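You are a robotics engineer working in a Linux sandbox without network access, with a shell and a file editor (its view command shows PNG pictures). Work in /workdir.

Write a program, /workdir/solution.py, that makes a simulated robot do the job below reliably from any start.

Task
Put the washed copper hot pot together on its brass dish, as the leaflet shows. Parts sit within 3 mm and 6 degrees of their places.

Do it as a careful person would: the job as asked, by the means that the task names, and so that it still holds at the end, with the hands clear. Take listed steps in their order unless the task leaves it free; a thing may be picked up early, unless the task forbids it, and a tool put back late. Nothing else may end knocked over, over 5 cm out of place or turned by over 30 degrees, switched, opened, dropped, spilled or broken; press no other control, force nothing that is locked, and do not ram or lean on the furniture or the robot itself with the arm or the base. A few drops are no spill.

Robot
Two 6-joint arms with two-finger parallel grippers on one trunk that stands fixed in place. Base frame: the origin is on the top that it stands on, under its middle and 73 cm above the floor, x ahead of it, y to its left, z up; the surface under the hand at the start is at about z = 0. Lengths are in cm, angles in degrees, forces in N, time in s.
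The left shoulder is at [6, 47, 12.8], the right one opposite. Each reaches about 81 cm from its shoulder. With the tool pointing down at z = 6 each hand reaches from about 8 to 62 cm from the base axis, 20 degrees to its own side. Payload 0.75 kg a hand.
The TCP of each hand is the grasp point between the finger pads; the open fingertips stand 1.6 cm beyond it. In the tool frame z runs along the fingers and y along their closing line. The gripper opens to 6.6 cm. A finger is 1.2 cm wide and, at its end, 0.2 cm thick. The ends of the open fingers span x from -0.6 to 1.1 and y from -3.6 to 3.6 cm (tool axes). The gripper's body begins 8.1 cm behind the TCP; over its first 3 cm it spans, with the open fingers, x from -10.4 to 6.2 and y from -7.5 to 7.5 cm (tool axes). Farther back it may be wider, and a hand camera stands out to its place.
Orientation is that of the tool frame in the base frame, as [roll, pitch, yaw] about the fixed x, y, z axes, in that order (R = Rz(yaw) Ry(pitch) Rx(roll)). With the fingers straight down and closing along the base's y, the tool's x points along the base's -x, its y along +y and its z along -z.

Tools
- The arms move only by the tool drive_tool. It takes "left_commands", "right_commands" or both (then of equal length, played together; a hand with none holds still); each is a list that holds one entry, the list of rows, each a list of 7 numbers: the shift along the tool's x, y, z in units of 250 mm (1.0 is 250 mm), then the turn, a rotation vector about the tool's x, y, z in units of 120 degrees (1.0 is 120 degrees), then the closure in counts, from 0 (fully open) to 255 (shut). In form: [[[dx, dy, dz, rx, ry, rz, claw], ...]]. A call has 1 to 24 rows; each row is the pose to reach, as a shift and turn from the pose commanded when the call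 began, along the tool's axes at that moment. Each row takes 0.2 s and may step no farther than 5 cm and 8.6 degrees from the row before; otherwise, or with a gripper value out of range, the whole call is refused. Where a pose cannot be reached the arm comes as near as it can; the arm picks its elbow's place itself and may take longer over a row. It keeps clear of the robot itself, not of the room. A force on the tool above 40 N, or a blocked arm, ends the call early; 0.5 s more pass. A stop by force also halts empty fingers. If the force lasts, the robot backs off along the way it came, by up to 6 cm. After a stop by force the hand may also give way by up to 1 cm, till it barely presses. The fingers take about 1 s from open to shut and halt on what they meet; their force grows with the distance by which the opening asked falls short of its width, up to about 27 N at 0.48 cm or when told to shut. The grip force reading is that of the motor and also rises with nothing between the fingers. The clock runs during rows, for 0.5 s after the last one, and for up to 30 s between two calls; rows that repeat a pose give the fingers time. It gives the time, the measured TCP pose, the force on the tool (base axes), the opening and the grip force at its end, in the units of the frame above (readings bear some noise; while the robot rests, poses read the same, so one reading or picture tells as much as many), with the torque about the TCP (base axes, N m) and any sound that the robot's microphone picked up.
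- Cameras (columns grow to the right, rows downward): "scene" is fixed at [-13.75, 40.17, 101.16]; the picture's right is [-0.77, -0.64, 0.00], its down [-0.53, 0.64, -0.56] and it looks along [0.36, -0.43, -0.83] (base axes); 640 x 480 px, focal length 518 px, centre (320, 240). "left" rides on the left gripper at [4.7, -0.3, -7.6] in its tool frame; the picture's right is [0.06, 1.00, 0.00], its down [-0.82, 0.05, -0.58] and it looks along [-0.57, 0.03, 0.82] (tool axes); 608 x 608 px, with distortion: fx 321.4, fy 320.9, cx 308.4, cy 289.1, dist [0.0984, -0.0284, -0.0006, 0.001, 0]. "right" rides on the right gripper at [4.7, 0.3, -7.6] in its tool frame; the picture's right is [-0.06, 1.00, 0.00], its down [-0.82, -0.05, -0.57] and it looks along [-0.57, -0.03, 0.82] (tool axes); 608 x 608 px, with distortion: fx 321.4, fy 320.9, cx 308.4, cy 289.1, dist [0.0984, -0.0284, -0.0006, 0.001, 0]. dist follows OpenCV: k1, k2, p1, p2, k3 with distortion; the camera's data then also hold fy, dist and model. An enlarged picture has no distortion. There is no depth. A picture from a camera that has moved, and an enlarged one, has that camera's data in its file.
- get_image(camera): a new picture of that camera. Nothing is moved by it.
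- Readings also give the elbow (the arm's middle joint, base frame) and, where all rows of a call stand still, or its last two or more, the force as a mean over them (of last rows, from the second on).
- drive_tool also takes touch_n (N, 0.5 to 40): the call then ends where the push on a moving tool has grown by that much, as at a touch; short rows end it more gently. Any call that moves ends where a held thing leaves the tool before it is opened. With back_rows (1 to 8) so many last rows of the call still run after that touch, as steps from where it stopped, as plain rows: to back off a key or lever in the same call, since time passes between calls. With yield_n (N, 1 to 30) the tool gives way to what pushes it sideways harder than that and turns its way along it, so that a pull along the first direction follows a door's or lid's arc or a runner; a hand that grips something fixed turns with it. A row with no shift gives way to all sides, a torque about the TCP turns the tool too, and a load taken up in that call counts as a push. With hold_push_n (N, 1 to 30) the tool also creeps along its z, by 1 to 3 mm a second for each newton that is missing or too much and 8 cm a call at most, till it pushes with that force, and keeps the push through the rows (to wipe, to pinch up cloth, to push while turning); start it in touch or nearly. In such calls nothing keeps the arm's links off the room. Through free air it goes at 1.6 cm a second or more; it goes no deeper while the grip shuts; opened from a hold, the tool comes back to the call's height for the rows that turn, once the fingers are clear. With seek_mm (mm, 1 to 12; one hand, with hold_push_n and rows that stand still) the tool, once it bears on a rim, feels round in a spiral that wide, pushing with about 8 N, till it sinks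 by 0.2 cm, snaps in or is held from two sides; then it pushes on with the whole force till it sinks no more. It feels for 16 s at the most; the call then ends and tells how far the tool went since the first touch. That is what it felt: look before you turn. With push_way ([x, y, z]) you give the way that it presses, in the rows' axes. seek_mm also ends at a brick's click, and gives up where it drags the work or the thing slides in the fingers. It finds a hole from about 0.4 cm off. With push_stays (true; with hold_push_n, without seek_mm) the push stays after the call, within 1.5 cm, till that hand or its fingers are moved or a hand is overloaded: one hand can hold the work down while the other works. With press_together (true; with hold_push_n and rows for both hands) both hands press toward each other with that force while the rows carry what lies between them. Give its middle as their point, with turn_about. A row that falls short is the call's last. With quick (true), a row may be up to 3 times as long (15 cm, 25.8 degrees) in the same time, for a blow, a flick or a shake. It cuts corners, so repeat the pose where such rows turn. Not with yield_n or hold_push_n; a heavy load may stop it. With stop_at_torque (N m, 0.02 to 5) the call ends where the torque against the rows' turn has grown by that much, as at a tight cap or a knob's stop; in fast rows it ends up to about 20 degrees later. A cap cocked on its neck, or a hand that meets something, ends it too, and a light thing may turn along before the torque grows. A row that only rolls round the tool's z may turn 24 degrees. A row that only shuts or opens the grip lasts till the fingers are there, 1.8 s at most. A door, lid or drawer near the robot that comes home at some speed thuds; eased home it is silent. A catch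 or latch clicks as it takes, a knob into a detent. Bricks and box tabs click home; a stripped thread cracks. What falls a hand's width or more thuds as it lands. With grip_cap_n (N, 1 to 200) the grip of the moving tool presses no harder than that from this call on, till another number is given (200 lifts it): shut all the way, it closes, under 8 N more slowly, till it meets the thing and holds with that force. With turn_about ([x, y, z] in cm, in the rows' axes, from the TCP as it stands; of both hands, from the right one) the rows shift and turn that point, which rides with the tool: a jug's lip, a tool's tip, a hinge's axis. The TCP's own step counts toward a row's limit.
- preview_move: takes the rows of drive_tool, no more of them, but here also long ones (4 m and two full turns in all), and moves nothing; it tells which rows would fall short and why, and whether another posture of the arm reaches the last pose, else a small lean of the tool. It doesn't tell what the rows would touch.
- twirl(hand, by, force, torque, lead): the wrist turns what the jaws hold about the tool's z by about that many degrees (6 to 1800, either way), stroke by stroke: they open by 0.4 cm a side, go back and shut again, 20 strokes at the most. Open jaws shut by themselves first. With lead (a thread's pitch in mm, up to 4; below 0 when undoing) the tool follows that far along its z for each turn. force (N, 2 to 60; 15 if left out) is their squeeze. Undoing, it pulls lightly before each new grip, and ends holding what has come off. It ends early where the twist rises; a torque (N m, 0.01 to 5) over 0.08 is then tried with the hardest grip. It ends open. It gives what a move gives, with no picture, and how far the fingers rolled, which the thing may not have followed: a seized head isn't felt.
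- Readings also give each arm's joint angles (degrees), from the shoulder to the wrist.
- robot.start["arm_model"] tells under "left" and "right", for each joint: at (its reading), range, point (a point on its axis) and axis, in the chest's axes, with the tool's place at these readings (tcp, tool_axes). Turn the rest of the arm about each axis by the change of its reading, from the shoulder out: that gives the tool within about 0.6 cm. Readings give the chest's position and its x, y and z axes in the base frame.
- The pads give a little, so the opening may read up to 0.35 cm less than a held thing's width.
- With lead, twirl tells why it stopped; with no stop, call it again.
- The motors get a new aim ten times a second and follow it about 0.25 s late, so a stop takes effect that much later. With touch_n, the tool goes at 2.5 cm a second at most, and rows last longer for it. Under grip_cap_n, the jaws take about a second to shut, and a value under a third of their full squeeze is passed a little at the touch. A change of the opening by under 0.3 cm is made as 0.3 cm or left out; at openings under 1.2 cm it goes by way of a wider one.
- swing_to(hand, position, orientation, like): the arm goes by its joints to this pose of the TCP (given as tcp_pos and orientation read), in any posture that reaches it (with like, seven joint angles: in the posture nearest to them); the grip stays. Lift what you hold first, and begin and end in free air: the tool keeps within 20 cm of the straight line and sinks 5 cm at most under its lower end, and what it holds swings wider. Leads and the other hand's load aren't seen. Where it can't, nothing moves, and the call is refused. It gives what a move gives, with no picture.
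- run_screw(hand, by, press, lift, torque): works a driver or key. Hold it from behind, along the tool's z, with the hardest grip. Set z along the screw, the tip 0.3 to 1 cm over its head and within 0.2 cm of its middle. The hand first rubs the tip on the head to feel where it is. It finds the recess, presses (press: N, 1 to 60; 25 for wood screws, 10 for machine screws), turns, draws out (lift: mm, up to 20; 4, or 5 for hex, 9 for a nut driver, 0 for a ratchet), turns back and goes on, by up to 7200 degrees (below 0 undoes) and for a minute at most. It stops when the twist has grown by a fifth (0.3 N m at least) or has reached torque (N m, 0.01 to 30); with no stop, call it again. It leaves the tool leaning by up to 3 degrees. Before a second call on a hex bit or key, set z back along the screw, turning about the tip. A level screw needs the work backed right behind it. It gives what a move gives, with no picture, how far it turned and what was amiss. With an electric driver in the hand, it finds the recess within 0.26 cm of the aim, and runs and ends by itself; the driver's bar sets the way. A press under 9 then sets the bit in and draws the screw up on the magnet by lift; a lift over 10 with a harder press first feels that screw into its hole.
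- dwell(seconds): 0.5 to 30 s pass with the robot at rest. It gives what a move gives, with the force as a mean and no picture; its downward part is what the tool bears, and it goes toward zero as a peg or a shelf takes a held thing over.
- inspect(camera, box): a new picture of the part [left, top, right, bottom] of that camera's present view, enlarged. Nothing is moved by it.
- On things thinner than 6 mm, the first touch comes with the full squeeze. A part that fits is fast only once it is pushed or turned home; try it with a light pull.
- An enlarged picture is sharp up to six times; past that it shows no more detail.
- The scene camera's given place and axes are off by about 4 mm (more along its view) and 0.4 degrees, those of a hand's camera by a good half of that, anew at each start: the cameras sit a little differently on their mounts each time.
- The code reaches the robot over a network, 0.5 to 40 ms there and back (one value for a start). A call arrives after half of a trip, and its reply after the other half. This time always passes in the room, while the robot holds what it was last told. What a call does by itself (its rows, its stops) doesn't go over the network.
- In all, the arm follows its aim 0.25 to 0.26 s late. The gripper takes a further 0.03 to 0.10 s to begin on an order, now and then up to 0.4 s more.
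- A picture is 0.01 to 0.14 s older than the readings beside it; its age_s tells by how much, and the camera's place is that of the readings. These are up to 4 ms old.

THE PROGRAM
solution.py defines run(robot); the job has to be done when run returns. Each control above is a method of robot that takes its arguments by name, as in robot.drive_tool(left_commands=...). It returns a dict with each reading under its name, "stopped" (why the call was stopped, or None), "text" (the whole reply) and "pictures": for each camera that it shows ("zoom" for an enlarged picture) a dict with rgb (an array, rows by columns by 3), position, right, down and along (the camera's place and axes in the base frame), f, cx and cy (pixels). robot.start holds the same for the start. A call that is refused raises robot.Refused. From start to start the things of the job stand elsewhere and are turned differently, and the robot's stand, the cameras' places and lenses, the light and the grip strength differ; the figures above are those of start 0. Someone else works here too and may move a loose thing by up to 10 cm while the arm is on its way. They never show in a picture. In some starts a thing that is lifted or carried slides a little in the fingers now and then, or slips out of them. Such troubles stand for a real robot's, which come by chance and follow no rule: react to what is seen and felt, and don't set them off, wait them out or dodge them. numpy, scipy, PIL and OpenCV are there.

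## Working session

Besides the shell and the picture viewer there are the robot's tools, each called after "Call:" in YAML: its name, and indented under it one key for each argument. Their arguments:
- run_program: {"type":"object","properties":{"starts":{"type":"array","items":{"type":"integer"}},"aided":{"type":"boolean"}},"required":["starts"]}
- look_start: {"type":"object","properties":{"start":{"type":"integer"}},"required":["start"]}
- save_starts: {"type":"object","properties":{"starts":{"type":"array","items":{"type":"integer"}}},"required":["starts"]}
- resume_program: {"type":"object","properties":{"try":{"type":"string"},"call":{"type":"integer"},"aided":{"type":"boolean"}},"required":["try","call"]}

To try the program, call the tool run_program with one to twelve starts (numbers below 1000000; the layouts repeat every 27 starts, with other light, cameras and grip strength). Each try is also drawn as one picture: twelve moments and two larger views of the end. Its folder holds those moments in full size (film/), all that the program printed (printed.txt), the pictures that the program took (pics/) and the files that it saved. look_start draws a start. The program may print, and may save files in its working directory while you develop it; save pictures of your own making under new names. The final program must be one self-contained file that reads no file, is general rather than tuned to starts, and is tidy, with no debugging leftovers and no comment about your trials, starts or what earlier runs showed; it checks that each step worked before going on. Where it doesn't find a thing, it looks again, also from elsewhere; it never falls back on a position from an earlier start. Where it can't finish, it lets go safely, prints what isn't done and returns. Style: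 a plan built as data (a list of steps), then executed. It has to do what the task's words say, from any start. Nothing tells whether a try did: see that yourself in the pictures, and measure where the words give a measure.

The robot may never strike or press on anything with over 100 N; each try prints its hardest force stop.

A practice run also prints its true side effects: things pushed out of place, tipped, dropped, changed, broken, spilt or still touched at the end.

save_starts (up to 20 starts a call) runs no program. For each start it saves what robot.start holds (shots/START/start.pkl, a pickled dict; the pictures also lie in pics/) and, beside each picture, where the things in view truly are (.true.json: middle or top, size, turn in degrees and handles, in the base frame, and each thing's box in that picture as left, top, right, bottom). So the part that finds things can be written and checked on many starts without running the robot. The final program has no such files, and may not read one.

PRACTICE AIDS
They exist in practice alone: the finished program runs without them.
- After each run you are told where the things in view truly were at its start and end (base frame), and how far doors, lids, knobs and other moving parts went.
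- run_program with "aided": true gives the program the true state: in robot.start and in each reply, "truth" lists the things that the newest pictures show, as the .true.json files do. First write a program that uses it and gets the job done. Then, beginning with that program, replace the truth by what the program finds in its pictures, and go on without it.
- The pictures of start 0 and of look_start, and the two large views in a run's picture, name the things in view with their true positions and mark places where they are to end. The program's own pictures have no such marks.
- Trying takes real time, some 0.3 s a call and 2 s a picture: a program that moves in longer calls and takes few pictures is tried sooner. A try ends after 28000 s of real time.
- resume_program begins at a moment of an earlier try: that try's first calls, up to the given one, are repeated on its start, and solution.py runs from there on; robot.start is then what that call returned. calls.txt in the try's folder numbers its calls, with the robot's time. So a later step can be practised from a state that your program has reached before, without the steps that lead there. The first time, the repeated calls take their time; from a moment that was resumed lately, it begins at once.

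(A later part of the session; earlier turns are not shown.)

```bash
cd /workdir; cat src/30_vision.py src/35_search.py src/40_belief.py
```

```text
# ---------------------------------------------------------------- vision

def camera_pose(data):
    return pose(Rotation.from_matrix(np.c_[data["right"], data["down"], data["along"]]).as_matrix(), data["position"])


class Picture:
    """A pinhole picture with its camera's pose as the robot reads it."""

    def __init__(self, data):
        self.pose = camera_pose(data)
        self.focal = np.array([data["f"], data.get("fy", data["f"])], float)
        self.centre = np.array([data["cx"], data["cy"]], float) - 0.5
        self.rgb = np.ascontiguousarray(data["rgb"], np.uint8)
        if data.get("dist") is not None:
            K, cropped = (np.r_[np.c_[np.diag(self.focal * k), self.centre], [[0, 0, 1]]] for k in (1, 1.1))
            self.rgb = cv2.undistort(self.rgb, K, np.asarray(data["dist"], float), None, cropped)
            self.focal *= 1.1
        self.size = np.array(self.rgb.shape[1::-1])
        self.smooth = cv2.GaussianBlur(self.rgb.astype(np.float32), (0, 0), 0.9)
        self.dx, self.dy = (cv2.Sobel(self.smooth, cv2.CV_32F, i, 1 - i, scale=1 / 8) for i in (1, 0))
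        coarse = self.smooth[::4, ::4].reshape(-1, 3) + 3
        self.white = np.median(coarse[coarse.sum(axis=1) >= np.percentile(coarse.sum(axis=1), 65)], axis=0)
        self.maps = {}
        self.grain = max(0.15, float(np.median(norm(self.dx[::3, ::3], axis=2))))

    def project(self, points):
        """Pixels of points given in the camera's frame."""
        return points[..., :2] / np.maximum(points[..., 2:], 0.5) * self.focal + self.centre

    def inside(self, pixels, border=3):
        return np.all((pixels > border) & (pixels < self.size - 1 - border), axis=-1)

    @staticmethod
    def sample(image, pixels):
        pixels = pixels.astype(np.float32)
        return cv2.remap(image, pixels[..., 0], pixels[..., 1], cv2.INTER_LINEAR)

    def tints(self, pixels):
        """Redness, yellowness and lightness against the picture's white."""
        r, g, b = np.moveaxis(np.log((self.sample(self.smooth, pixels) + 3) / self.white), -1, 0)
        return r - g, g - b, (r + g + b) / 3

    def peaks(self, pixels, normals, reach):
        """Strength (0 to 1) and exact offset of the edges that cross each pixel's normal."""
        offsets = np.arange(-reach - 1, reach + 2)
        line = pixels[:, None] + offsets[:, None] * normals[:, None]
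        sides = normals[:, None, ::-1] * [1, -1]
        dx, dy = (sum(self.sample(d, line + k * sides) for k in (-2, 0, 2)) / 3 for d in (self.dx, self.dy))
        nx, ny = normals.T[:, :, None, None]
        across, lengthwise = norm(dx * nx + dy * ny, axis=2), norm(dx * ny - dy * nx, axis=2)
        before, here, after = across[:, :-2], across[:, 1:-1], across[:, 2:]
        floor = 1.5 * self.grain + 0.012 * self.sample(self.smooth, line[:, 1:-1]).mean(axis=2)
        clear = np.maximum(here - 2.0 * lengthwise[:, 1:-1] - 0.5 * floor, 0)
        strength = clear / (clear + floor) * ((here > before) & (here >= after))
        exact = offsets[1:-1] + (0.5 * (after - before) / np.maximum(2 * here - before - after, 1e-6)).clip(-0.5, 0.5)
        return strength, exact


def screened(points, eye, screens):
    """Which points are hidden from the eye by any of those (body, pose)."""
    hidden = np.zeros(len(points), bool)
    for screen, S in screens:
        if not hidden.all():
            hidden[~hidden] = screen.hides(apply(inv(S), points[~hidden]), apply(inv(S), eye))
    return hidden


def outline(picture, camera, shape, T, screens=(), count=420):
    """The visible edge points of a shape at T: pixels, normals, their motion per step of T, and their share."""
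    view = inv(camera) @ T
    eye = inv(view)[:3, 3]
    gap = max(shape.radius * 22 / count, 3 * view[2, 3] / picture.focal[0])
    points, tangents = shape.edges(eye, gap)
    local = apply(view, points)
    pixels = picture.project(local)
    seen = picture.inside(pixels) & (local[:, 2] > 2)
    seen[seen] = ~screened(apply(T, points[seen]), camera[:3, 3], screens)
    points, tangents, local, pixels = points[seen], tangents[seen], local[seen], pixels[seen]
    way = unit(picture.project(local + 0.01 * tangents @ view[:3, :3].T) - pixels)
    normals = way[:, ::-1] * [1, -1]
    rate = normals * picture.focal / local[:, 2:]
    shift = np.c_[rate, -(rate * local[:, :2]).sum(axis=1) / local[:, 2]] @ camera[:3, :3].T
    return pixels, normals, np.c_[shift, np.cross(points @ T[:3, :3].T, shift)], seen.sum() / max(len(seen), 1)


class Fit(NamedTuple):
    """A shape's pose in one picture, as seen from the assumed camera pose."""
    T: np.ndarray
    info: np.ndarray = np.zeros((6, 6))
    support: float = 0.0    # how well its visible edges lie on those of the picture
    count: int = 0          # the number of visible edge points
    share: float = 0.0      # their share of all that face the camera

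    def good(self, need=0.3):
        return self.support > need and self.count >= 25


def pull(strength, exact, motion, step, width):
    """Weight and offset of the edge that draws each point, after the points moved by step."""
    pulls = strength * np.exp(-0.5 * ((exact - (motion @ step)[:, None]) / width) ** 2)
    best = pulls.argmax(axis=1)
    rows = np.arange(len(best))
    return pulls[rows, best], exact[rows, best]


def climb(strength, exact, motion, prior, mean, step, widths):
    for width in widths:
        weight, offset = pull(strength, exact, motion, step, width)
        weighted = motion.T * weight / (2 * width) ** 2
        step = np.linalg.solve(weighted @ motion + prior, weighted @ offset + prior @ mean)
    return step


def search(strength, motion, mean, cov, reach, rng):
    """Steps that put many points on edges, by sampling that narrows down round the best ones."""
    rows = np.arange(len(motion))[::max(1, len(motion) // 160)]
    root, prior = np.linalg.cholesky(cov), inv(cov)
    steps = np.vstack([np.zeros(6), mean, mean + rng.normal(size=(1500, 6)) @ root.T])
    widest = max(1.5, reach / 9)
    for width in np.geomspace(widest, 1.2, 5):
        field = (gaussian_filter1d(strength[rows], width, axis=1) * width * 2.5).clip(0, 1)
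        at = np.rint(steps @ motion[rows].T + reach).clip(0, 2 * reach).astype(int)
        score = field[np.arange(len(rows)), at].mean(axis=1)
        score -= 0.004 * np.einsum("ni,ij,nj->n", steps - mean, prior, steps - mean)
        best = steps[np.argsort(-score)[:40]]
        near = np.linalg.cholesky(inv(motion[rows].T @ motion[rows] / len(rows) / (0.6 * width) ** 2 + 3 * prior))
        steps = np.vstack([best, np.repeat(best, 25, axis=0) + rng.normal(size=(1000, 6)) @ near.T])
    return best[[0, 4, 12, 30]]


def fit(picture, camera, shape, guess, cov, screens=(), scales=(1, 0.4, 0)):
    """Lays the shape's edges on those of the picture, near the guess with that covariance."""
    rng, prior, T = np.random.default_rng(0), inv(cov), guess
    for scale in scales:
        pixels, normals, motion, share = outline(picture, camera, shape, T, screens)
        if len(pixels) < 12:
            return Fit(guess)
        if shape.round:
            motion[:, 3:] -= np.outer(motion[:, 3:] @ T[:3, 2], T[:3, 2])
        mean = step_between(T, guess)
        wander = np.sqrt(np.einsum("ni,ij,nj->n", motion, cov, motion).mean())
        reach = int(np.clip(3 * wander * scale + 6, 6, 60))
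        strength, exact = picture.peaks(pixels, normals, reach)
        starts = [np.zeros(6)]
        if scale:
            starts += list(search(strength, motion, mean * (scale == 1), cov * scale ** 2, reach, rng))
        steps = [climb(strength, exact, motion, prior, mean, s, (2, 1.5, 1.2, 1, 1, 1)) for s in starts]
        step = max(steps, key=lambda s: pull(strength, exact, motion, s, 1.0)[0].mean()
                   - 0.004 * (s - mean) @ prior @ (s - mean))
        T = nudged(T, step)
    weight = pull(strength, exact, motion, step, 1.0)[0]
    return Fit(T, motion.T * weight @ motion / 2.0 ** 2, float(weight.mean()), len(weight), share)


def edge_maps(picture, level):
    """For eight directions, how well each pixel of the shrunken picture lies on an edge across it."""
    if level not in picture.maps:
        scale = 2 ** (-level / 2)
        small = cv2.resize(picture.rgb.astype(np.float32), None, fx=scale, fy=scale, interpolation=cv2.INTER_AREA)
        small = cv2.GaussianBlur(small, (0, 0), 0.7)
        dx, dy = (cv2.Sobel(small, cv2.CV_32F, i, 1 - i, scale=1 / 8) for i in (1, 0))
        floor = 2 * picture.grain * scale + 0.02 * small.mean(axis=2)
        maps = []
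        for c, s, _ in about(2, np.arange(8) * 22.5)[..., 0].astype(np.float32):
            across, lengthwise = norm(dx * c + dy * s, axis=2), norm(dx * s - dy * c, axis=2)
            beside = [cv2.warpAffine(across, np.float32([[1, 0, k * c], [0, 1, k * s]]), across.shape[::-1]) for k in (-1, 1)]
            clear = np.maximum(across - 1.5 * lengthwise - 0.5 * floor, 0) * (across >= np.maximum(*beside))
            lines = (3.2 * cv2.GaussianBlur(clear / (clear + floor), (0, 0), 1.1)).clip(0, 1)
            maps.append(np.pad(lines - 0.6 * cv2.GaussianBlur(lines, (0, 0), 4), 60))
        picture.maps[level] = maps
    return picture.maps[level]


def scan(picture, camera, shape, rests, floor, allowed):
    """Slides the shape's edges over the picture, in each resting turn. Returns (score, pose) of the likely places."""
    eye, found = camera[:3, 3], []

    def resting(pixel, R):
        ray = camera[:3, :3] @ np.r_[(pixel - picture.centre) / picture.focal, 1]
        height = floor - ((shape.skin - shape.middle) @ R[2]).min()
        depth = (height - eye[2]) / min(ray[2], -1e-3)
        return pose(R, eye + depth * ray - R @ shape.middle), depth

    cells = np.ceil(picture.size / picture.focal / 0.26).astype(int)
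    size = picture.size / cells
    for cell in product(*map(range, cells)):
        middle = (np.array(cell) + 0.5) * size
        T, depth = resting(middle, np.eye(3))
        zoom = picture.focal[0] / max(depth, 1e-3)
        if not 8 < depth < 2.3 * eye[2] or zoom * shape.radius < 7 or not allowed(T[:3, 3], 0.3 * depth):
            continue
        level = max(0, int(round(2 * np.log2(zoom * shape.radius ** 0.75 / 11))))
        scale, maps = 2 ** (-level / 2), edge_maps(picture, level)
        low = np.floor((middle - size / 2) * scale).astype(int)
        width, height = np.minimum(np.ceil(size * scale).astype(int) + 1, np.array(maps[0].shape[::-1]) - 120 - low)
        for R in rests:
            view = inv(camera) @ resting(middle, R)[0]
            points, tangents = shape.edges(inv(view)[:3, 3], 3.5 / (zoom * scale))
            pixels = picture.project(apply(view, points))
            way = picture.project(apply(view, points + 0.01 * tangents)) - pixels
            bins = np.rint(np.degrees(np.arctan2(way[:, 0], -way[:, 1])) / 22.5).astype(int) % 8
            corners = np.rint((pixels - middle) * scale).astype(int).clip(-60, 60) + low + 60
            score = sum(maps[k][v:v + height, u:u + width] for k, (u, v) in zip(bins, corners)) / len(bins)
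            rows, columns = np.nonzero((score >= cv2.dilate(score, np.ones((11, 11)))) & (score > 0.13))
            for i in np.argsort(-score[rows, columns])[:5]:
                T = resting((low + [columns[i], rows[i]] + 0.5) / scale - 0.5, R)[0]
                if allowed(apply(T, shape.middle), 0):
                    found.append((float(score[rows[i], columns[i]]), T))
    return sorted(found, key=lambda item: -item[0])


def likeness(picture, camera, kind, found, screens):
    """From 0 to 1, how surely a fit shows a part of that kind: by its edges, its silhouette and its colour."""
    shape, look, view = SHAPES[kind], LOOKS[kind], inv(camera) @ found.T
    if found.share < 0.45:
        return 0.0
    eye, depth = inv(view)[:3, 3], apply(view, shape.middle)[2]

    def rays(where):
        return np.c_[(where - picture.centre) / picture.focal, np.ones(len(where))]

    def covered(where):
        return shape.hides(apply(inv(view), rays(where) * (depth + 2 * shape.span)), eye)

    pixels, normals, motion, _ = outline(picture, camera, shape, found.T, screens)
    rim = covered(pixels + 1.5 * normals) != covered(pixels - 1.5 * normals)
    low, high = pixels.min(axis=0, initial=np.inf), pixels.max(axis=0, initial=0)
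    if rim.sum() < 10:
        return 0.0
    silhouette = pull(*picture.peaks(pixels[rim], normals[rim], 4), motion[rim], np.zeros(6), 1.3)[0].mean()
    grid = low + (high - low) * np.array(list(product(np.linspace(-0.2, 1.2, 22), repeat=2)))
    grid = grid[picture.inside(grid) & ~screened(apply(camera, rays(grid) * depth), camera[:3, 3], screens)]
    within = covered(grid)
    if min(within.sum(), (~within).sum()) < 10:
        return 0.0
    red, yellow, light = (tint[0] for tint in picture.tints(grid[None]))
    matches = {"brass": (yellow > 0.3) & (yellow > 1.7 * red), "copper": (red > 0.22) & (yellow < 1.7 * red),
               "black": (np.hypot(red, yellow) < 0.25) & (light < np.percentile(light[~within], 70) - 0.25)}
    score = (found.support + silhouette) / 2 * min(1, matches[look.colour][within].mean() / look.share)
    if look.plain:
        radius, height = look.plain
        face = np.vstack(Lathe.rings([(radius * k, height) for k in (0.3, 0.7, 1)], 0.5)[0])
        shade = np.log(picture.sample(picture.smooth, picture.project(apply(view, face))[None])[0].mean(axis=1) + 3)
        score *= np.mean(abs(shade - np.median(shade)) < 0.25)
    return score


def handle_yaw(picture, camera, shape, T, screens):
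    """By how many degrees the brass handles stand off where T has them, or None if the picture leaves that open."""
    yaws, eye, along = np.arange(-90, 90), camera[:3, 3], np.linspace(0.15, 1, 7)[:, None]
    turned = T @ pose(about(2, yaws))
    points = apply(turned, np.vstack([a + along * (b - a) for a, b in shape.bars]))
    ends = apply(turned, np.repeat(shape.bars[:, 0], len(along), axis=0))
    across = 0.65 * unit(np.cross(points - ends, eye - points))
    pixels = picture.project(apply(inv(camera), [points, points + across, points - across]))
    seen = picture.inside(pixels).all(axis=0)
    seen[seen] = ~screened(points[seen], eye, screens + [(shape, T)])
    red, yellow, _ = np.array([picture.tints(each) for each in pixels]).swapaxes(0, 1)
    brass = yellow - 1.5 * red
    ridge = ((brass[0] - brass[1:].max(axis=0)) / 0.25).clip(0, 1) * (yellow[0] > np.maximum(0.15, 1.4 * red[0]))
    score = gaussian_filter1d((seen * (ridge - 0.2)).sum(axis=1), 1.5, mode="wrap")
    best = yaws[score.argmax()]
    return best if score.max() > 8 + score[abs(wrap(yaws - best, 180)) > 15].max(initial=0) else None


# ---------------------------------------------------------------- belief

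class Belief:
    """One Gaussian over the errors of all frames: cameras, joints and things."""

    def __init__(self):
        self.cov, self.frames = np.zeros((0, 0)), []

    def enrol(self, frame):
        self.frames.append(frame)
        self.cov = np.pad(self.cov, (0, 6))
        return slice(len(self.cov) - 6, len(self.cov))

    @staticmethod
    def relation(frame, viewer):
        """How a step of the frame, as the viewer sees it, depends on the errors."""
        return frame.dependence() - lever(frame.T[:3, 3] - viewer.T[:3, 3]) @ viewer.dependence()

    def doubt(self, frame, viewer):
        H = self.relation(frame, viewer)
        return H @ self.cov @ H.T

    def learn(self, frame, viewer, prior, step, info):
        """Takes in that the frame was seen a step away from where it was expected with that prior."""
        gain = self.cov @ self.relation(frame, viewer).T @ inv(prior)
        self.update(gain, step, prior - inv(inv(prior) + info))

    def impose(self, frame, step, noise):
        """Takes in that the frame lies a step away on the table."""
        H = frame.dependence()
        total = H @ self.cov @ H.T + noise
        self.update(self.cov @ H.T @ inv(total), step, total)

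    def update(self, gain, step, shrink):
        self.cov -= gain @ shrink @ gain.T
        self.cov = (self.cov + self.cov.T) / 2
        for each in self.frames:
            each.correct(gain[each.slot] @ step)


class Frame:
    """A pose that rides on a parent frame, or on the table, and whose error is part of the belief."""

    def __init__(self, belief, local, cov, parent=None):
        self.belief, self.slot = belief, belief.enrol(self)
        self.reset(local, cov, parent)

    def reset(self, local, cov, parent=None):
        self.local, self.parent = local, parent
        self.loosen(cov, keep=0)

    def loosen(self, cov, keep=1):
        self.belief.cov[self.slot] *= keep
        self.belief.cov[:, self.slot] *= keep
        self.belief.cov[self.slot, self.slot] += cov

    @property
    def T(self):
        return self.parent.T @ self.local if self.parent else self.local

    def freedom(self):
        return np.eye(6)

    def correct(self, step):
        self.local = nudged(self.local, step)

    def dependence(self):
        J, R = np.zeros((6, len(self.belief.cov))), np.eye(3)
        if self.parent:
            P = self.parent.T
            R = P[:3, :3]
            J = lever(R @ self.local[:3, 3]) @ self.parent.dependence()
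        J[:, self.slot] += np.kron(np.eye(2), R) @ self.freedom()
        return J
```

```bash
cd /workdir; cat src/50_arm.py src/60_world.py
```

```text
# ---------------------------------------------------------------- arms

OPEN = 6.6
FINGERTIP = np.array([0.28, 0, 1.6])
DOWN = np.diag([-1.0, 1.0, -1.0])
FLANGE = about(1, 90)
JOINT_RANGE = np.array([[-135, 135], [-70, 70], [16, 158], [-110, 110], [15, 123], [-171, 171]], float)
JOINT_OFFSETS = np.array([1.2, 0.8, 1.0, 2.5, 1.5, 3.0])
JOINT_PLAY = np.array([0.27, 1.6, -0.65, 0.22, 0.45, 0.25])
STRETCHED = 55
FADE = (1, 0.85, 0.85, 0.65, 0.65, 0.35, 0.35, 0, 0)
SLACK = spread(0.15, 0.35)
FINGER = np.array([(x, y, z) for z, xs, thick in ((1.6, (-0.25, 0.8), 0.2), (-4.5, (-1.3, 2.1), 2.7), (-8.1, (-1.4, 2.0), 2.6))
                   for x in xs for y in (0, thick)])
FINGER_BALLS = np.array([(-0.05, 0.12, 1.35, 0.25), (0.6, 0.12, 1.35, 0.25), (-0.05, 0.35, 0.4, 0.45), (0.65, 0.35, 0.4, 0.45),
                         (-0.05, 0.6, -0.9, 0.65), (0.75, 0.6, -0.9, 0.65), (0, 0.95, -2.6, 1.0), (0.8, 0.95, -2.6, 1.0),
                         (0.3, 1.3, -5.0, 2.0), (0.3, 1.3, -7.3, 2.0)])
HAND_BALLS = np.array([(x, y, -10.2, 2.8) for x in (-4, 0, 3.6) for y in (-5, 0, 5)]
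                      + [(-8.2, y, -10.4, 3.0) for y in (-2.5, 2.5)]
                      + [(5.2, 0, -8.8, 2.6), (-7, 0, -14, 3.8), (0, 0, -14, 4.8), (0, 0, -18, 4.5)])
LINK_BALLS = np.array([(0.5, 0, 4.5), (0.75, 0, 4.5), (1, 0, 5), (1, 0.2, 4), (1, 0.4, 4), (1, 0.6, 4), (1, 0.8, 4), (1, 1, 4.5)])


class Linkage(Frame):
    """An arm's six joints, in degrees. Their errors are the offsets of the true angles from the read ones."""

    def __init__(self, belief, lengths, parent):
        super().__init__(belief, np.eye(4), np.diag(JOINT_OFFSETS ** 2), parent)
        self.lengths, self.read, self.offsets = lengths, np.zeros(6), np.zeros(6)

    def forward(self, q):
        """The tool's pose, the elbow and the wrist, from the shoulder."""
        q = np.moveaxis(q, -1, 0)
        upper = about(2, q[0]) @ about(1, q[1])
        fore = upper @ about(1, q[2] - 90)
        hand = fore @ about(0, q[3]) @ about(1, q[4]) @ about(0, q[5])
        elbow = upper[..., 2] * self.lengths[0]
        wrist = elbow + fore[..., 0] * self.lengths[1]
        return pose(hand @ FLANGE, wrist + hand[..., 0] * self.lengths[2]), elbow, wrist

    def inverse(self, T):
        def arccos(value):
            return np.degrees(np.arccos(np.clip(value, -1, 1)))

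        def arctan(y, x):
            return np.degrees(np.arctan2(y, x))

        a, b, c = self.lengths
        wrist = T[..., :3, 3] - c * T[..., :3, 2]
        d = norm(wrist, axis=-1)
        azimuth = arctan(wrist[..., 1], wrist[..., 0])
        shoulder = arccos(wrist[..., 2] / d) - arccos((a * a + d * d - b * b) / (2 * a * d))
        bend = arccos((d * d - a * a - b * b) / (2 * a * b))
        M = (about(2, azimuth) @ about(1, shoulder + bend - 90)).swapaxes(-1, -2) @ T[..., :3, :3] @ FLANGE.T
        return np.stack([azimuth, shoulder, bend, arctan(M[..., 1, 0], -M[..., 2, 0]), arccos(M[..., 0, 0]),
                         arctan(M[..., 0, 1], M[..., 0, 2])], -1)

    def freedom(self):
        return step_between(self.local, self.forward(self.read + self.offsets + 0.01 * np.eye(6))[0]).T / 0.01

    def correct(self, step):
        self.offsets = self.offsets + step
        self.local = self.forward(self.read + self.offsets)[0]


class Arm:
    """Drives one hand to true poses, making up for the joints' offsets and friction."""

    def __init__(self, robot, belief, side):
        self.robot, self.side, self.held = robot, side, None
        start, model = robot.start, robot.start["arm_model"][side]
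        points = np.array([model["point"][i] for i in (1, 3, 5)] + [model["tcp"]])
        self.shoulder = pose(p=points[0] + start["chest position"])
        self.base = Frame(belief, self.shoulder, spread(0.4, 0.3))
        self.joints = Linkage(belief, norm(np.diff(points, axis=0), axis=1), self.base)
        self.tool = Frame(belief, np.eye(4), SLACK, self.joints)
        self.note(start)
        self.mount = inv(self.reading) @ camera_pose(start["pictures"][side])
        self.camera = Frame(belief, self.mount, spread(0.2, 0.25), self.tool)
        self.aim, self.sag, self.trials, self.claw = self.joints.read, np.zeros(6), 0, 0

    def note(self, reply):
        """Takes in the readings of a reply."""
        R = Rotation.from_euler("xyz", reply[self.side + "_orientation"], degrees=True).as_matrix()
        self.reading, self.opening = pose(R, reply[self.side + "_tcp_pos"]), reply[self.side + "_opening"]
        read = self.joints.inverse(inv(self.shoulder) @ self.reading)
        keep = np.exp(-norm(read - self.joints.read) / 30)
        self.tool.local = nudged(np.eye(4), keep * step_between(np.eye(4), self.tool.local))
        self.tool.loosen((1 - keep ** 2) * SLACK, keep)
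        self.joints.read = read
        self.joints.correct(0)

    def solve(self, poses):
        """The joint readings at which the tool truly has those poses."""
        return self.joints.inverse(inv(self.base.T) @ poses @ inv(self.tool.local)) - self.joints.offsets

    @staticmethod
    def strain(q, bend=48):
        """How awkward a posture is, the more so with less bend in the elbow; infinite beyond the joints' ranges."""
        room = np.minimum(q - JOINT_RANGE[:, 0], JOINT_RANGE[:, 1] - q)
        cost = (6 * np.exp(-room.clip(0) / [5, 5, 14, 15, 9, 10])).sum(axis=-1) + (abs(q[..., 3]) + abs(q[..., 5])) / 200
        cost += ((bend - q[..., 2]).clip(0) / 6) ** 2
        return np.where((room > 0).all(axis=-1), cost, np.inf)

    def balls(self, q, opening):
        """Centres and radii of spheres round the fingers, the hand and the links, in that order."""
        T, elbow, wrist = self.joints.forward(q + self.joints.offsets)
        finger = FINGER_BALLS + [0, opening / 2, 0, 0]
        hand = np.vstack([finger, finger * [1, -1, 1, 1], HAND_BALLS])
        links = LINK_BALLS[:, :1] * elbow[..., None, :] + LINK_BALLS[:, 1:2] * (wrist - elbow)[..., None, :]
        centres = apply(self.base.T, np.concatenate([apply(T, hand[:, :3]), links], axis=-2))
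        return centres, np.r_[hand[:, 3], LINK_BALLS[:, 2]]

    def body(self, first=0):
        return Balls(np.column_stack(self.balls(self.joints.read, self.opening))[first:])

    def fingers(self):
        return [(Block((FINGER + [0, self.opening / 2, 0]) * [1, side, 1]), self.tool.T) for side in (1, -1)]

    def send(self, aims):
        """Plays joint aims as rows and returns whether they ran through. Raises if the hand lost what it held."""
        rows = inv(self.joints.forward(self.aim)[0]) @ self.joints.forward(aims)[0]
        rows = np.c_[rows[:, :3, 3] / 25, np.degrees(turn_of(rows[:, :3, :3])) / 120]
        commands = [[[*map(float, row), self.claw] for row in rows]]
        try:
            reply = self.robot.drive_tool(**{self.side + "_commands": commands})
        except self.robot.Refused as refusal:
            raise Trouble(f"a move of the {self.side} arm was refused: {refusal}")
        self.note(reply)
        short = "out of reach" in reply["text"]
        self.aim = self.joints.read if short or reply["stopped"] else aims[-1]
        if self.held and not self.holds(self.held):
            raise Trouble(f"the {self.held.name} left the fingers")
        if short:
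            raise Trouble(f"a pose was out of the {self.side} arm's reach")
        return not reply["stopped"]

    def holds(self, thing):
        return abs(self.opening - thing.grip.width) < 0.3

    @staticmethod
    def effort(steps):
        """The number of brisk rows that steps take."""
        return np.maximum(norm(steps[..., :3], axis=-1) / 3.0, np.degrees(norm(steps[..., 3:], axis=-1)) / 5.5)

    def play(self, path, stalls=3):
        """Sends joint angles with the sag added, and goes on after a stop that a stretched arm's friction explains."""
        aims = np.vstack([self.aim, path + self.sag])
        poses = self.joints.forward(aims)[0]
        counts = np.ceil(self.effort(step_between(poses[:-1], poses[1:])) / 1.5).clip(1).astype(int)
        aims = np.array([a + (b - a) * (k + 1) / n for a, b, n in zip(aims, aims[1:], counts) for k in range(n)])
        if not all(map(self.send, np.array_split(aims, -(-len(aims) // 24)))):
            if not stalls or self.joints.read[2] > STRETCHED:
                raise Trouble(f"the {self.side} arm was stopped on its way")
            self.play(path[norm(path - self.joints.read, axis=1).argmin():], stalls - 1)

    def follow(self, poses):
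        """Goes through true tool poses, one a row."""
        for part in np.array_split(self.solve(poses), -(-len(poses) // 22)):
            self.play(part)
            lag, self.trials = self.aim - self.joints.read, 0
            self.sag = self.sag.clip(lag - abs(JOINT_PLAY), lag + abs(JOINT_PLAY)).clip(-4, 4)

    def line(self, goal, pace):
        step = step_between(self.tool.T, goal)
        count = int(self.effort(step) / pace) + 1
        return nudged(self.tool.T, np.outer(np.arange(1, count + 1) / count, step))

    def glide(self, goal, pace):
        """A slow straight move with a fading tremor, which keeps friction from holding the joints off their aims."""
        path = self.solve(self.line(goal, pace))
        tremor = np.r_[np.ones(len(path) - 1), FADE]
        tremor[-2::-2] *= -1
        self.play(path[np.arange(len(tremor)).clip(0, len(path) - 1)] + np.outer(tremor, JOINT_PLAY))

    def settle(self, goal, point=(0, 0, 0), within=0.1, tries=6):
        """Closes in on a pose through free air, learning the sag, until that point of the tool is in place."""
        for _ in range(tries):
            miss = apply(goal, point) - apply(self.tool.T, point)
            twist = np.degrees(norm(step_between(self.tool.T, goal)[3:]))
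            if self.trials and norm(miss[:2]) < within and abs(miss[2]) < 2.5 * within and twist < 0.3 + 5 * within:
                return
            self.glide(goal, 0.25)
            self.trials += 1
            self.sag = (self.sag + (self.aim - self.joints.read - self.sag) / min(self.trials, 2)).clip(-4, 4)

    def height_over(self, goal):
        return self.tool.T[2, 3] - goal[2, 3]

    def grip(self, opening):
        claw = int(round(255 * (1 - min(opening, OPEN) / OPEN)))
        if claw != self.claw or opening - self.opening > 0.3:
            self.claw = claw
            self.play(self.aim[None] - self.sag)


# ---------------------------------------------------------------- planning

BOARD = 0.8
LEANS = np.array([-20, -10, 0, 10, 20, 30, 40, 50, 65, 80])
YAWS = np.arange(0, 360, 15)
RELAY_COST = 14.0
FIXTURES = [(Shape([Lathe([(0, 0), (wide, 0), (wide, foot), (thin, foot), (thin, high), (0, high)])]), pose(p=(x, y, 0)))
            for x, y, wide, foot, thin, high in ((-3, 0, 6.5, 7, 3.5, 60), (6, 47, 11.4, 8.8, 5, 16), (6, -47, 11.4, 8.8, 5, 16))]


class Thing(Frame):
    def __init__(self, belief, name):
        super().__init__(belief, np.eye(4), spread(1, 1))
        self.name, self.kind = name, name.split()[0]
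        self.known = self.dropped = self.in_scene = False
        self.shape, self.grip = SHAPES[self.kind], GRIPS.get(self.kind)
        self.core = 0.45 * np.ptp(self.shape.skin[:, 1])
        if self.grip:
            grip, sides = self.grip, (1, -1) if self.grip.wall else (0,)
            self.leans, side = np.array(list(product(LEANS, sides)), float).T
            sine, cosine = np.sin(np.radians(self.leans)), np.cos(np.radians(self.leans))
            pinch = np.c_[0 * side, grip.wall * side, grip.low + 0.5 * abs(sine) + grip.deep * cosine]
            tools = pose(about(1, -self.leans) @ DOWN, pinch) @ pose(p=grip.deep * UP - FINGERTIP)
            self.grasps = pose(about(2, YAWS), (*grip.at, 0)) @ tools[:, None]

    @property
    def middle(self):
        return apply(self.T, self.shape.middle)

    @property
    def last(self):
        """Where it was last known to be, if it ever was."""
        return self.middle if self.local[:3, 3].any() else None

    def spun(self, yaw):
        """A turn of the thing about the point where it is gripped."""
        pivot = pose(p=(*self.grip.at, 0))
        return pivot @ pose(about(2, yaw)) @ inv(pivot)


def distance_from(obstacles, points):
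    return np.min([shape.distance(apply(inv(T), points)) for shape, T in obstacles], axis=0)


def clearance(points, obstacles):
    """Distance from the table, from the leaflet that leans behind the work, from the robot and from the obstacles."""
    leaflet = 0.94 * (54.5 + 0.35 * points[..., 2] - points[..., 0])
    return np.min([points[..., 2], leaflet, distance_from(obstacles + FIXTURES, points)], axis=0)


def by_yaw(table):
    """A table of grasp costs, for each yaw that the thing might have."""
    return np.array([np.roll(table, -k, axis=-1) for k in range(len(YAWS))])


def cheapest(table):
    return np.unravel_index(table.argmin(), table.shape)


class Planner:
    """Chooses arms, grasps, viewpoints and routes that keep clear of everything known."""

    def __init__(self, arms, things):
        self.arms, self.things = arms, things
        self.chance, self.setbacks, self.tried = np.random.default_rng(0), 0, []

    def known(self, *skip):
        stack = self.things["dish"].known
        return [thing for thing in self.things.values()
                if thing.known and thing not in skip and (stack or not isinstance(thing.parent, Thing))]

    def lost(self):
        return [thing for thing in self.things.values() if not thing.known]

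    def obstacles(self, *skip):
        return [(thing.shape, thing.T) for thing in self.known(*skip)]

    def other(self, arm):
        return self.arms[arm is self.arms[0]]

    def grasp_costs(self, thing, T, hover, obstacles=None):
        """The cost of holding the thing at T, and at a hover from there, by arm, lean and yaw of the grasp."""
        obstacles = self.obstacles(thing) if obstacles is None else obstacles
        fingers, tables = 2 * len(FINGER_BALLS), []
        for arm in self.arms:
            cost = (np.where(thing.leans > 0, thing.leans / 28, thing.leans / 12) ** 2)[:, None] + 0 * YAWS
            for shift in hover, np.zeros(3):
                q = arm.solve(shifted(T @ thing.grasps, shift))
                cost = cost + arm.strain(q, thing.grip.bend) / 2
            usable = np.isfinite(cost)
            if usable.any():
                centres, radii = arm.balls(q[usable], thing.grip.room)
                room = clearance(centres, obstacles)
                room[:, fingers:] = np.minimum(room[:, fingers:], thing.shape.distance(apply(inv(T), centres[:, fingers:]))) - 0.8
                room -= radii
                cost[usable] += np.where(room.min(axis=1) > 0.1, (1.5 * np.exp(-room.clip(0) / 0.6)).sum(axis=1), np.inf)
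                own = distance_from(FIXTURES, arm.balls(q[usable], OPEN)[0]) - radii
                cost[usable] += 8 * (1.3 - own.min(axis=1)).clip(0)
            tables.append(cost)
        return np.array(tables)

    def source_costs(self, thing, T=None):
        return self.grasp_costs(thing, thing.T if T is None else T, 6 * UP)

    def seat_costs(self, thing, step, seat, obstacles=None):
        return self.grasp_costs(thing, seat, seat[:3, :3] @ [0, step.aside, step.high + 1], obstacles)

    @staticmethod
    def transfer_cost(source, target):
        return min((source + target).min(), source.min() + target.min() + 1.5 * RELAY_COST)

    def lid_costs(self, pot):
        """For each yaw of the pot at that pose, how hard the lids are to put on."""
        steps = [step for step in PLAN if step.yaw is not None]
        lids = [self.things[step.part] for step in steps]
        sources, costs = [self.source_costs(lid) for lid in lids], []
        for T in pot @ pose(about(2, YAWS)):
            target = self.seat_costs(lids[0], steps[0], T @ pose(p=steps[0].rise * UP), [(SHAPES["pot"], T)])
            costs.append([self.transfer_cost(source, target) for source in sources])
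        costs = np.minimum(costs, 200)
        return (costs + np.roll(costs[:, ::-1], len(YAWS) // 2, axis=0)).min(axis=1)

    def free_spots(self, thing):
        """Poses on the board where the thing has room in any yaw."""
        pivot = np.array([*thing.grip.at, 0])
        reach = norm((thing.shape.skin - pivot)[:, :2], axis=1).max()
        spots = np.array(list(product(np.arange(20 + thing.shape.radius * 0.6, 48, 4), np.arange(-32, 33, 4), [BOARD])))
        columns = spots[:, None] + np.outer([1, 3, 6, 10], UP)
        room = distance_from(self.obstacles(thing), columns).min(axis=1)
        return [pose(p=spot - pivot) for spot in spots[room > min(reach + 2.0, room.max() - 0.5)]]

    def resting_place(self, arm):
        """Where the arm can set down what it holds."""
        thing = arm.held
        places = np.array([spot @ thing.spun(yaw) for spot in self.free_spots(thing) for yaw in YAWS])
        tools = places @ inv(thing.local)
        q = arm.solve(tools)
        cost = arm.strain(q) + arm.strain(arm.solve(shifted(tools, 4 * UP)), thing.grip.bend)
        cost += self.setbacks * self.chance.random(len(q))
        cost += 0.1 * norm(places[:, :3, 3] - thing.T[:3, 3], axis=1)
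        centres, radii = arm.balls(q, thing.grip.room)
        cost += 30 * (0.5 - (clearance(centres, self.obstacles(thing)) - radii).min(axis=1)).clip(0)
        if np.isinf(cost.min()):
            raise Trouble(f"no place to set the {thing.name} down")
        return places[cost.argmin()]

    def hemmed_in(self, arm):
        centres, radii = arm.balls(arm.joints.read, arm.opening)
        everything = [(thing.shape, thing.T) for thing in self.things.values()]
        return (clearance(centres, everything) - radii).min() < 4

    def leg(self, thing, step, seat):
        """Arm, grasp and the thing's pose at the end of its next move, and whether that is its seat.

        Where no grasp suits both ends, or there is no seat, the thing is set down on a free spot."""
        source, best, onward = self.source_costs(thing), (np.inf, None), None
        for arm, tool in self.tried:
            alike = ((thing.T @ thing.grasps)[..., :3, :3] * tool[:3, :3]).sum(axis=(2, 3)) - 3
            source[self.arms.index(arm)] += 5 * np.exp(3 * alike)
        if seat is not None:
            extra = np.zeros(len(YAWS)) if step.yaw is None else np.where(YAWS, np.inf, 0)
            if thing.kind == "pot":
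                extra = self.lid_costs(seat)
            targets = by_yaw(self.seat_costs(thing, step, seat)) + (extra - extra.min())[:, None, None, None]
            k, a, *grasp = index = cheapest(source + targets)
            best = (source + targets)[index], (self.arms[a], thing.grasps[tuple(grasp)], seat @ thing.spun(YAWS[k]), True)
            onward = targets.min(axis=0)
        if onward is None or best[0] > source.min() + onward.min() + RELAY_COST:
            for spot in self.free_spots(thing):
                between = by_yaw(self.source_costs(thing, spot))
                total = source + between + RELAY_COST + 0.03 * norm(spot[:3, 3] - thing.T[:3, 3])
                total += (between + (0 if onward is None else onward)).min(axis=(1, 2, 3), keepdims=True)
                k, a, *grasp = index = cheapest(total)
                if total[index] < best[0]:
                    best = total[index], (self.arms[a], thing.grasps[tuple(grasp)], spot @ thing.spun(YAWS[k]), False)
        if not np.isfinite(best[0]):
            raise Trouble(f"no arm can move the {thing.name} from where it lies")
        return best[1]

    def hover(self, arm, thing, tool, clear):
        """A pose short of the grasp from which the arm's camera has the thing well in view."""
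        up, back = np.array(list(product(clear + np.arange(1.5, 10, 1.5), range(-3, 13, 3)))).T
        hovers = shifted(tool, np.outer(up, UP) - np.outer(back, tool[:3, 2] * [1, 1, 0]))
        q = arm.solve(hovers)
        centres, radii = arm.balls(q, OPEN)
        ahead = unit(apply(inv(hovers @ arm.camera.local), thing.middle[None]))[:, 0, 2]
        cost = arm.strain(q) + 30 * (1 - ahead) + 0.6 * abs(up - clear - 6)
        cost += 10 * (1.5 - (clearance(centres, self.obstacles()) - radii).min(axis=1)).clip(0)
        return hovers[cost.argmin()]

    def vantages(self, arm, target, distance, elevation, screens, baseline=None):
        """Tool poses from which the arm's camera looks at the target past its own fingers, the best first."""
        home = heading(arm.shoulder[:3, 3] - target)
        azimuth, slope, away = np.array(list(product(home + np.arange(-105, 106, 15), elevation + np.arange(-10, 31, 10),
                                                     distance * np.array([0.85, 1, 1.2, 1.45, 1.8])))).T
        back = (about(2, azimuth) @ about(1, -slope))[..., 0]
        right = unit(np.cross(back, UP))
        cameras = pose(np.stack([right, np.cross(right, back), -back], -1) @ about(0, -22), target + away[:, None] * back)
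        tools = cameras @ inv(arm.camera.local)
        q = arm.solve(tools)
        cost = arm.strain(q) + 4 * away / distance + ((slope - elevation) / 15) ** 2
        if baseline is not None:
            cost += 3 * (back @ baseline) ** 2
        usable = np.flatnonzero(np.isfinite(cost))
        centres, radii = arm.balls(q[usable], OPEN)
        room = clearance(centres, self.obstacles(arm.held) + [(self.other(arm).body(), np.eye(4))]) - radii
        usable = usable[room.min(axis=1) > 4.5]
        usable = usable[np.argsort(cost[usable])[:60]]
        marks = target + np.vstack([np.zeros(3), 2 * np.eye(3), -2 * np.eye(3)[:2]])
        for i in usable:
            cost[i] += 12 * screened(marks, cameras[i, :3, 3], screens).mean()
        return tools[usable[np.argsort(cost[usable])]]

    def route(self, arm, goal):
        """Tool poses to the goal, round the shoulder. A held thing goes upright and as low as is clear."""
        held, shoulder = arm.held, arm.shoulder[:3, 3]
        upright = DOWN
        if held:
            axis = held.local[:3, 2]
            upright = about(1, np.degrees(np.arctan2(-axis[0], -axis[2]))) @ DOWN

        def polar(T):
            azimuth = heading(T[:3, 3] - shoulder)
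            M = about(2, -azimuth) @ T[:3, :3] @ upright.T
            tilt = swing(UP, M[:, 2])
            return np.array([norm((T[:3, 3] - shoulder)[:2]), azimuth, T[2, 3], heading((tilt.T @ M)[:, 0]), *turn_of(tilt)[:2]])

        def poses(stops):
            radius, azimuth, height, spin = stops.T[:4]
            R = about(2, azimuth)
            return pose(R @ turn(np.c_[stops[:, 4:], 0 * spin]) @ about(2, spin) @ upright,
                        R[..., 0] * radius[:, None] + np.c_[np.tile(shoulder[:2], (len(spin), 1)), height])

        def between(stops, places):
            return np.array([np.interp(places, np.arange(len(stops)), column) for column in stops.T]).T

        def bends(end, height, pull):
            inner = end - [pull, 0, 0, 0, 0, 0]
            return [end, inner + [0, 0, max(height - end[2], 0), 0, 0, 0], inner + [0, 0, height - end[2], 0, 0, 0]]

        def cost(stops):
            T = poses(stops)
            rows = arm.effort(step_between(T[:-1], T[1:]))
            return (rows * (1 + (0.25 * (stops[1:, 2] + stops[:-1, 2] - 2 * lowest).clip(0) / 2 if held else 0))).sum()

        first, last = polar(arm.tool.T), polar(goal)
        lowest = BOARD + 2.8 - (apply(held.local, held.shape.skin) @ upright[2]).min() if held else 17.0
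        options = [np.array(bends(first, height, a) + bends(last, height, b)[::-1])
                   for height, a, b in product(lowest + np.array([0, 2, 4, 7, 10, 14, 18, 23]), *[(0, 6, 13, 22, -8)] * 2)]
        if not held or norm(goal[:3, 3] - arm.tool.T[:3, 3]) < 15:
            options.append(np.array([first, last]))
        options.sort(key=cost)
        obstacles, partner = self.obstacles(held), self.other(arm).body()
        for margin, stops in product((2.6, 1.5, 0.7), options):
            places = np.linspace(0, len(stops) - 1, 16 * len(stops))
            T = poses(between(stops, places))
            gone = np.r_[0, np.cumsum(arm.effort(step_between(T[:-1], T[1:])) + 1e-6)]
            pace = 0.65 if held else 1.0
            share = np.linspace(0, 1, int(gone[-1] / pace * 1.3) + 3)
            along = gone[-1] * (share - 0.1 * np.sin(2 * np.pi * share) / np.pi)
            T = poses(between(stops, np.interp(along, gone, places)))
            q = arm.solve(T)
            excess = np.maximum(JOINT_RANGE[:, 0] - q, q - JOINT_RANGE[:, 1])
            if (excess > np.maximum(excess[0], excess[-1]).clip(0) + 3).any() or abs(np.diff(q, axis=0)).max() > 25:
                continue
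            centres, radii = arm.balls(q, arm.opening)
            if held:
                centres = np.concatenate([centres, apply(T @ held.local, held.shape.skin)], axis=1)
                radii = np.r_[radii, np.zeros(len(held.shape.skin))]
            room = (np.minimum(clearance(centres, obstacles), partner.distance(centres) - 1.5) - radii).min(axis=1)
            need = np.minimum(margin, np.minimum(room[0] + 0.5 * along, room[-1] + 0.5 * (gone[-1] - along)) - 0.3)
            if (room >= need).all():
                return T[1:]
        raise Trouble(f"no clear way for the {arm.side} arm")
```

```bash
cd /workdir; ls dev runs; cat dev/hooks.py dev/build.py dev/ed.py dev/sum.sh dev/seats.py
```

```text
dev:
__pycache__
an1.py
an2.py
an3.py
an4.py
arm.py
armerr.pkl
armerr.py
aud.py
build.py
cal.pkl
cal2.py
calib.py
cum.py
det1.py
det2.py
det3.py
det_a.pkl
det_b.pkl
ed.py
exp1.py
fing.py
fing2.py
fing3.py
fitsdb.py
hooks.py
hy2.py
hy3.py
hy4.py
hy5.py
hy6.py
hy7.py
hy8.py
hy9.py
jl.py
kin.py
leaf.png
m1.png
m2.png
m3.png
montage.py
plantest.py
res.pkl
routedbg.py
seats.py
selfc.py
selfc2.py
selfc3.py
selfc4.py
show1.py
show2.py
sol.py
stress.py
sum.sh
t1.py
t2.py
t3.py
tools.py
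truth.pkl
yaw1.py
yaw2.py
yaw3.py

runs:
003_start0
004_start0
005_start0
005_start10
005_start12
005_start2
005_start20
005_start6
006_start0
007_start0
008_start0
009_start0
010_start1
010_start10
010_start3
010_start5
011_start3
012_start3
013_start100
013_start101
013_start102
013_start103
013_start104
013_start105
013_start106
013_start107
013_start108
013_start109
013_start110
013_start111
014_start3
015_start3
015_start5
016_start3
017_start200
017_start201
017_start202
017_start203
018_start200
018_start201
018_start202
018_start203
019_start201
020_start20
021_start200
021_start201
021_start204
021_start205
021_start206
021_start207
021_start208
021_start209
022_start0
023_start204
023_start208
023_start210
023_start211
023_start212
023_start213
023_start214
023_start215
023_start216
023_start217
024_start208
024_start214
024_start215
024_start217
024_start218
024_start219
024_start220
024_start221


# ================================================================ DEV HOOKS
import time as _time, pickle as _pickle, traceback as _tb
np.set_printoptions(precision=2, suppress=True, linewidth=200)
class _D: pass
D = _D()
def L(*a):
    print(f'[{D.calls}]', *a, file=D.log, flush=True)
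def _key(n): return n.split()[-1]
_H = dict(dish=1.8, pan=2.6, grate=1.6, pedestal=6, pot=10, lid=3, pipe=6.6, damper=3.2)
def _truthpose(t):
    n = _key(t['name']); R = about(2, t['yaw']); c = np.array(t['centre'])
    if t['tilt']: R = about(1, -t['tilt']) @ R
    return pose(R, c - R @ [0, 4.4 if n == 'lid' else 0, _H[n] / 2])
class _Robot:
    def __init__(s, r): s.r = r; s.start = r.start; s.Refused = r.Refused
    def __getattr__(s, n):
        def call(**k):
            D.calls += 1; r = getattr(s.r, n)(**k); D.clock = r.get('clock', D.clock); D.force = [r.get(a + '_wrist_force') for a in ('left', 'right')]
            if r.get('truth'): D.truth = r['truth']
            extra = [l for l in r['text'].split('\n') if l and 'joints allow' not in l and not l.startswith(('left_', 'right_', 'chest', 'clock', 'stops so far', 'stopped in'))]
            extra = [l for l in extra if 'stops so far' not in l]
            if n == 'drive_tool' and (r['stopped'] or extra): L('TEXT', (r['stopped'] or '')[:90], extra[:1])
            if n != 'drive_tool': D.pics += 1; D.last = list(r['pictures'].values())[0]
            return r
        return call
def _wrap(cls, name, before=None, after=None):
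    f = getattr(cls, name)
    def g(*a, **k):
        if before: before(*a, **k)
        try: r = f(*a, **k)
        except Trouble as e:
            if not getattr(e, 'told', 0): L('TROUBLE in', name, e); e.told = 1
            raise
        if after: after(r, *a, **k)
        return r
    setattr(cls, name, g)
def _flush():
    if D.pic is not None:
        cv2.imwrite(f'v/{D.piccall:04d}_{D.tag}_{D.pic.arm.side[0] if D.pic.arm else "s"}.jpg', D.im, [1, 80])
    D.pic = None
def _canvas(picture):
    if D.pic is not picture:
        _flush(); D.pic, D.piccall, D.tag, D.row = picture, D.calls, D.phase, 0
        D.im = (255 * (picture.rgb[:, :, ::-1] / 255.) ** .6).astype(np.uint8).copy()
_measure = Sight.measure
def _m(self, picture, frame, shape, blur, screens, need=.3, scales=(1, .4, 0), learn=True):
    cam = picture.eye.T @ picture.offset; T0 = frame.T; prior = self.belief.doubt(frame, picture.eye) + blur
    f = _measure(self, picture, frame, shape, blur, screens, need, scales, learn)
    name = getattr(frame, 'name', 'fingers'); st = step_between(T0, f.T); good = f.good(need)
    if not learn and picture.arm: D.alt.append(f'{f.support:.2f}'); return f
    alt, D.alt = D.alt, []
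    if f.count < 12: return f
    _canvas(picture)
    if picture.arm and good: D.fits.append(dict(call=D.calls, name=name, phase=D.phase, view=inv(cam) @ f.T, cam=cam, T=f.T, support=f.support, count=f.count, share=f.share, screens=[(next((k for k, v in SHAPES.items() if v is s), None) or s.__dict__, S) for s, S in screens]))
    px, n, m, _ = outline(picture, cam, shape, f.T, screens)
    if len(px):
        s, e = picture.peaks(px, n, 4); w = pull(s, e, m, np.zeros(6), 1.)[0]
        for p, k in zip(px, w): cv2.circle(D.im, tuple(np.rint(p * 8).astype(int)), 7, ((0, 255, 0) if good else (255, 255, 0)) if k > .3 else (255, 0, 255), -1, cv2.LINE_AA, 3)
    D.row += 1; cv2.putText(D.im, f'{name} {f.support:.2f}', (4, 14 + 16 * D.row), 0, .5, (0, 255, 255), 1)
    L('   fit', picture.arm.side[0] if picture.arm else 's', name, 'OK ' if good else 'BAD', f'{f.support:.2f}/{f.count}/{f.share:.1f} step', st[:3], np.degrees(st[3:]).round(1), f'chi {np.sqrt(st @ inv(prior) @ st):.1f} sd {np.sqrt(np.trace(prior[:3, :3]) / 3):.2f}', *alt)
    return f
Sight.measure = _m
def _phase(p): D.phase = p.replace(' ', '')
def _rel(job, step):
    th = job.things[step.part]; m = inv(job.seat(step)) @ th.T; sd = np.sqrt(np.diag(th.belief.doubt(th, job.things[step.on])))
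    return f'rel {m[:3, 3]} tilt {angle(m[:3, 2], UP):.1f} yaw {heading(m[:3, 0]):.1f} sd {sd[:3]} misfit {np.array(job.misfit(step))}'
_wrap(Job, 'pick', lambda s, arm, th, g: (_phase('pick' + th.name), L('PICK', th.name, arm.side, 'lean', round(float(np.degrees(np.arcsin(g[2, 0])))), th.T[:3, 3], 'tilt', round(angle(th.T[:3, 2], UP)), 'q', arm.solve(th.T @ g).round(), 't', D.clock)))
_wrap(Job, 'place', lambda s, arm, st, *a: (_phase('place' + st.part), L('PLACE', st.part, arm.side)))
_wrap(Job, 'set_down', lambda s, arm, g: (_phase('down' + arm.held.name), L('SETDOWN', g[:3, 3])))
_wrap(Job, 'watch', None, lambda r, s, arms, step: L('  watch None', _rel(s, step), [t.name for t in r]))
_wrap(Job, 'release', lambda s, arm, base: L('  release'))
_wrap(Planner, 'route', None, lambda r, s, arm, goal: L('  route', arm.side, len(r), 'to', goal[:3, 3], 'zmax', r[:, 2, 3].max().round(1), 'q', arm.solve(goal).round()))
_wrap(Arm, 'grip', None, lambda r, s, o: L('  grip', o, '->', s.opening))
def _c0(s, *a, **k): D.c0 = D.calls
_wrap(Arm, 'settle', _c0, lambda r, s, goal, point=(0, 0, 0), within=.1, tries=0: L('  settle', D.calls - D.c0, 'calls, off', apply(s.tool.T, point) - apply(goal, point), f'{np.degrees(norm(step_between(goal, s.tool.T)[3:])):.1f}', 'sag', s.sag))
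_wrap(Arm, 'glide', None, lambda r, s, goal, pace: pace != .25 and L('  glide off', (s.tool.T - goal)[:3, 3], 'lag-sag', s.aim - s.joints.read - s.sag))
_wrap(Job, 'survey', lambda s: (_phase('survey'), L('SURVEY')))
_wrap(Job, 'recover', lambda s: (_phase('recover'), L('RECOVER')))
_wrap(Job, 'overlook', lambda s, arm, spot, *a: L(' overlook', arm.side, spot, 'lost', [t.name for t in s.planner.lost()]))
_wrap(Job, 'assemble')
_wrap(Job, 'gauge_pot', lambda s: (_phase('gauge'), L('GAUGE')))
_wrap(Job, 'centre', lambda s, *a: L('  centre'), lambda r, s, arm, *a: L('  centred', (arm.held.T - s.things['dish'].T)[:2, 3]))
_wrap(Sight, 'adopt', None, lambda r, s, pic, th, T: L(' ADOPT', th.name, pic.arm.side if pic.arm else 'scene', th.middle, 'tilt', round(angle(th.T[:3, 2], UP))))
_wrap(Sight, 'matches', None, lambda r, s, pic, kind, floor, fallen, *a: r and max(q for q, _ in r) > .35 and L('   match', kind, floor, fallen, [(round(float(q), 2), (pic.eye.T @ T)[:3, 3].round().tolist()) for q, T in r if q > .35]))
_hy = handle_yaw
def handle_yaw(*a):
    y = _hy(*a)
    L('   handle yaw', y)
    return y
_run = run
def run(robot):
    import os; os.makedirs('v', exist_ok=True)
    D.log, D.calls, D.pics, D.pic, D.phase, D.truth, D.clock = open('log.txt', 'w'), 0, 0, None, 'start', [], 0
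    D.fits = []; D.alt = []; t0 = _time.time(); c0 = _time.process_time()
    try: _run(_Robot(robot))
    except Exception: L(_tb.format_exc()); print(_tb.format_exc()[-200:])
    finally: _flush(); _pickle.dump(D.fits, open('fits.pkl', 'wb'))
    print(f'calls {D.calls} pics {D.pics} wall {_time.time() - t0:.0f} cpu {_time.process_time() - c0:.0f} clock {D.clock}')
import glob,os,sys
def source(dev=False):
    return ''.join(open(f).read() for f in sorted(glob.glob('/workdir/src/*.py')))+(open('/workdir/dev/hooks.py').read() if dev else '')
if __name__=='__main__':
    open('/workdir/solution.py','w').write(source(sys.argv[1:]!=['final']))
def sub(p, old, new, count=1):
    p='/workdir/'+p;s=open(p).read(); assert old in s, (p, old); open(p,'w').write(s.replace(old,new) if count==0 else s.replace(old,new,count))
def between(p, a, b, new):
    p='/workdir/'+p;s=open(p).read(); i=s.index(a); j=s.index(b,i) if b else len(s); open(p,'w').write(s[:i]+new+s[j:])
#!/bin/bash
# brief view of runs
for d in "$@"; do echo "== $d"; grep "TROUBLE\|SETDOWN\|Error" $d/log.txt | cut -c1-170; done
import sys,re,glob,collections,numpy as np
np.set_printoptions(precision=2,suppress=True,linewidth=200)
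S=collections.defaultdict(lambda:collections.defaultdict(list))
for run in sorted(sum((glob.glob(p) for p in sys.argv[1:]),[])):
    part=None;prev=None;state=None;pend=None
    for l in open(run+'/log.txt'):
        m=re.search(r'PLACE (\w+)',l)
        if m: part=m.group(1);state='air';prev=None;pend=None
        elif 'PICK' in l or 'RECOVER' in l: part=None
        elif part and 'glide off' in l and state in('air','down'): state='down' if pend is None else 'air';pend=None
        elif part and 'settle' in l: state='air'
        elif part and 'release' in l:
            state='free'
            if pend is not None: S[part]['aligned_ok'].append(pend[0]);S[part]['down_ok'].append(pend[1]);pend=None
        elif part and 'watch None' in l:
            m=re.search(r'rel \[(.*?)\] tilt (\S+) yaw (\S+)',l);v=[float(x) for x in m.group(1).split()]+[float(m.group(2)),float(m.group(3)) if part=='lid' else 0]
            if state=='free': S[part]['free'].append(v)
            elif state=='down': pend=(prev,v);S[part]['tries'].append(prev+v)
            else: prev=v
for p,d in S.items():
    print(p,'tries',len(d['tries']),'ok',len(d['down_ok']))
    for k in('aligned_ok','down_ok','free'): print('  ',k,np.mean(d[k],0),'sd',np.std(d[k],0))
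    bad=[t for t in d['tries'] if t[5:] not in d['down_ok']]
    for t in bad[:14]: print('     miss',np.array(t[:5]),np.array(t[5:]))
for p,d in S.items():
    a,b=np.array(d['aligned_ok']),np.array(d['down_ok']);f=np.array(d['free'])
    print(p,'rms aligned',np.sqrt((a[:,:2]**2).sum(1).mean()).round(3),'down',np.sqrt((b[:,:2]**2).sum(1).mean()).round(3),'change',np.sqrt(((b-a)[:,:2]**2).sum(1).mean()).round(3),'free',np.sqrt((f[:,:2]**2).sum(1).mean()).round(3),'max',np.sort(np.hypot(*f[:,:2].T))[-3:])
```

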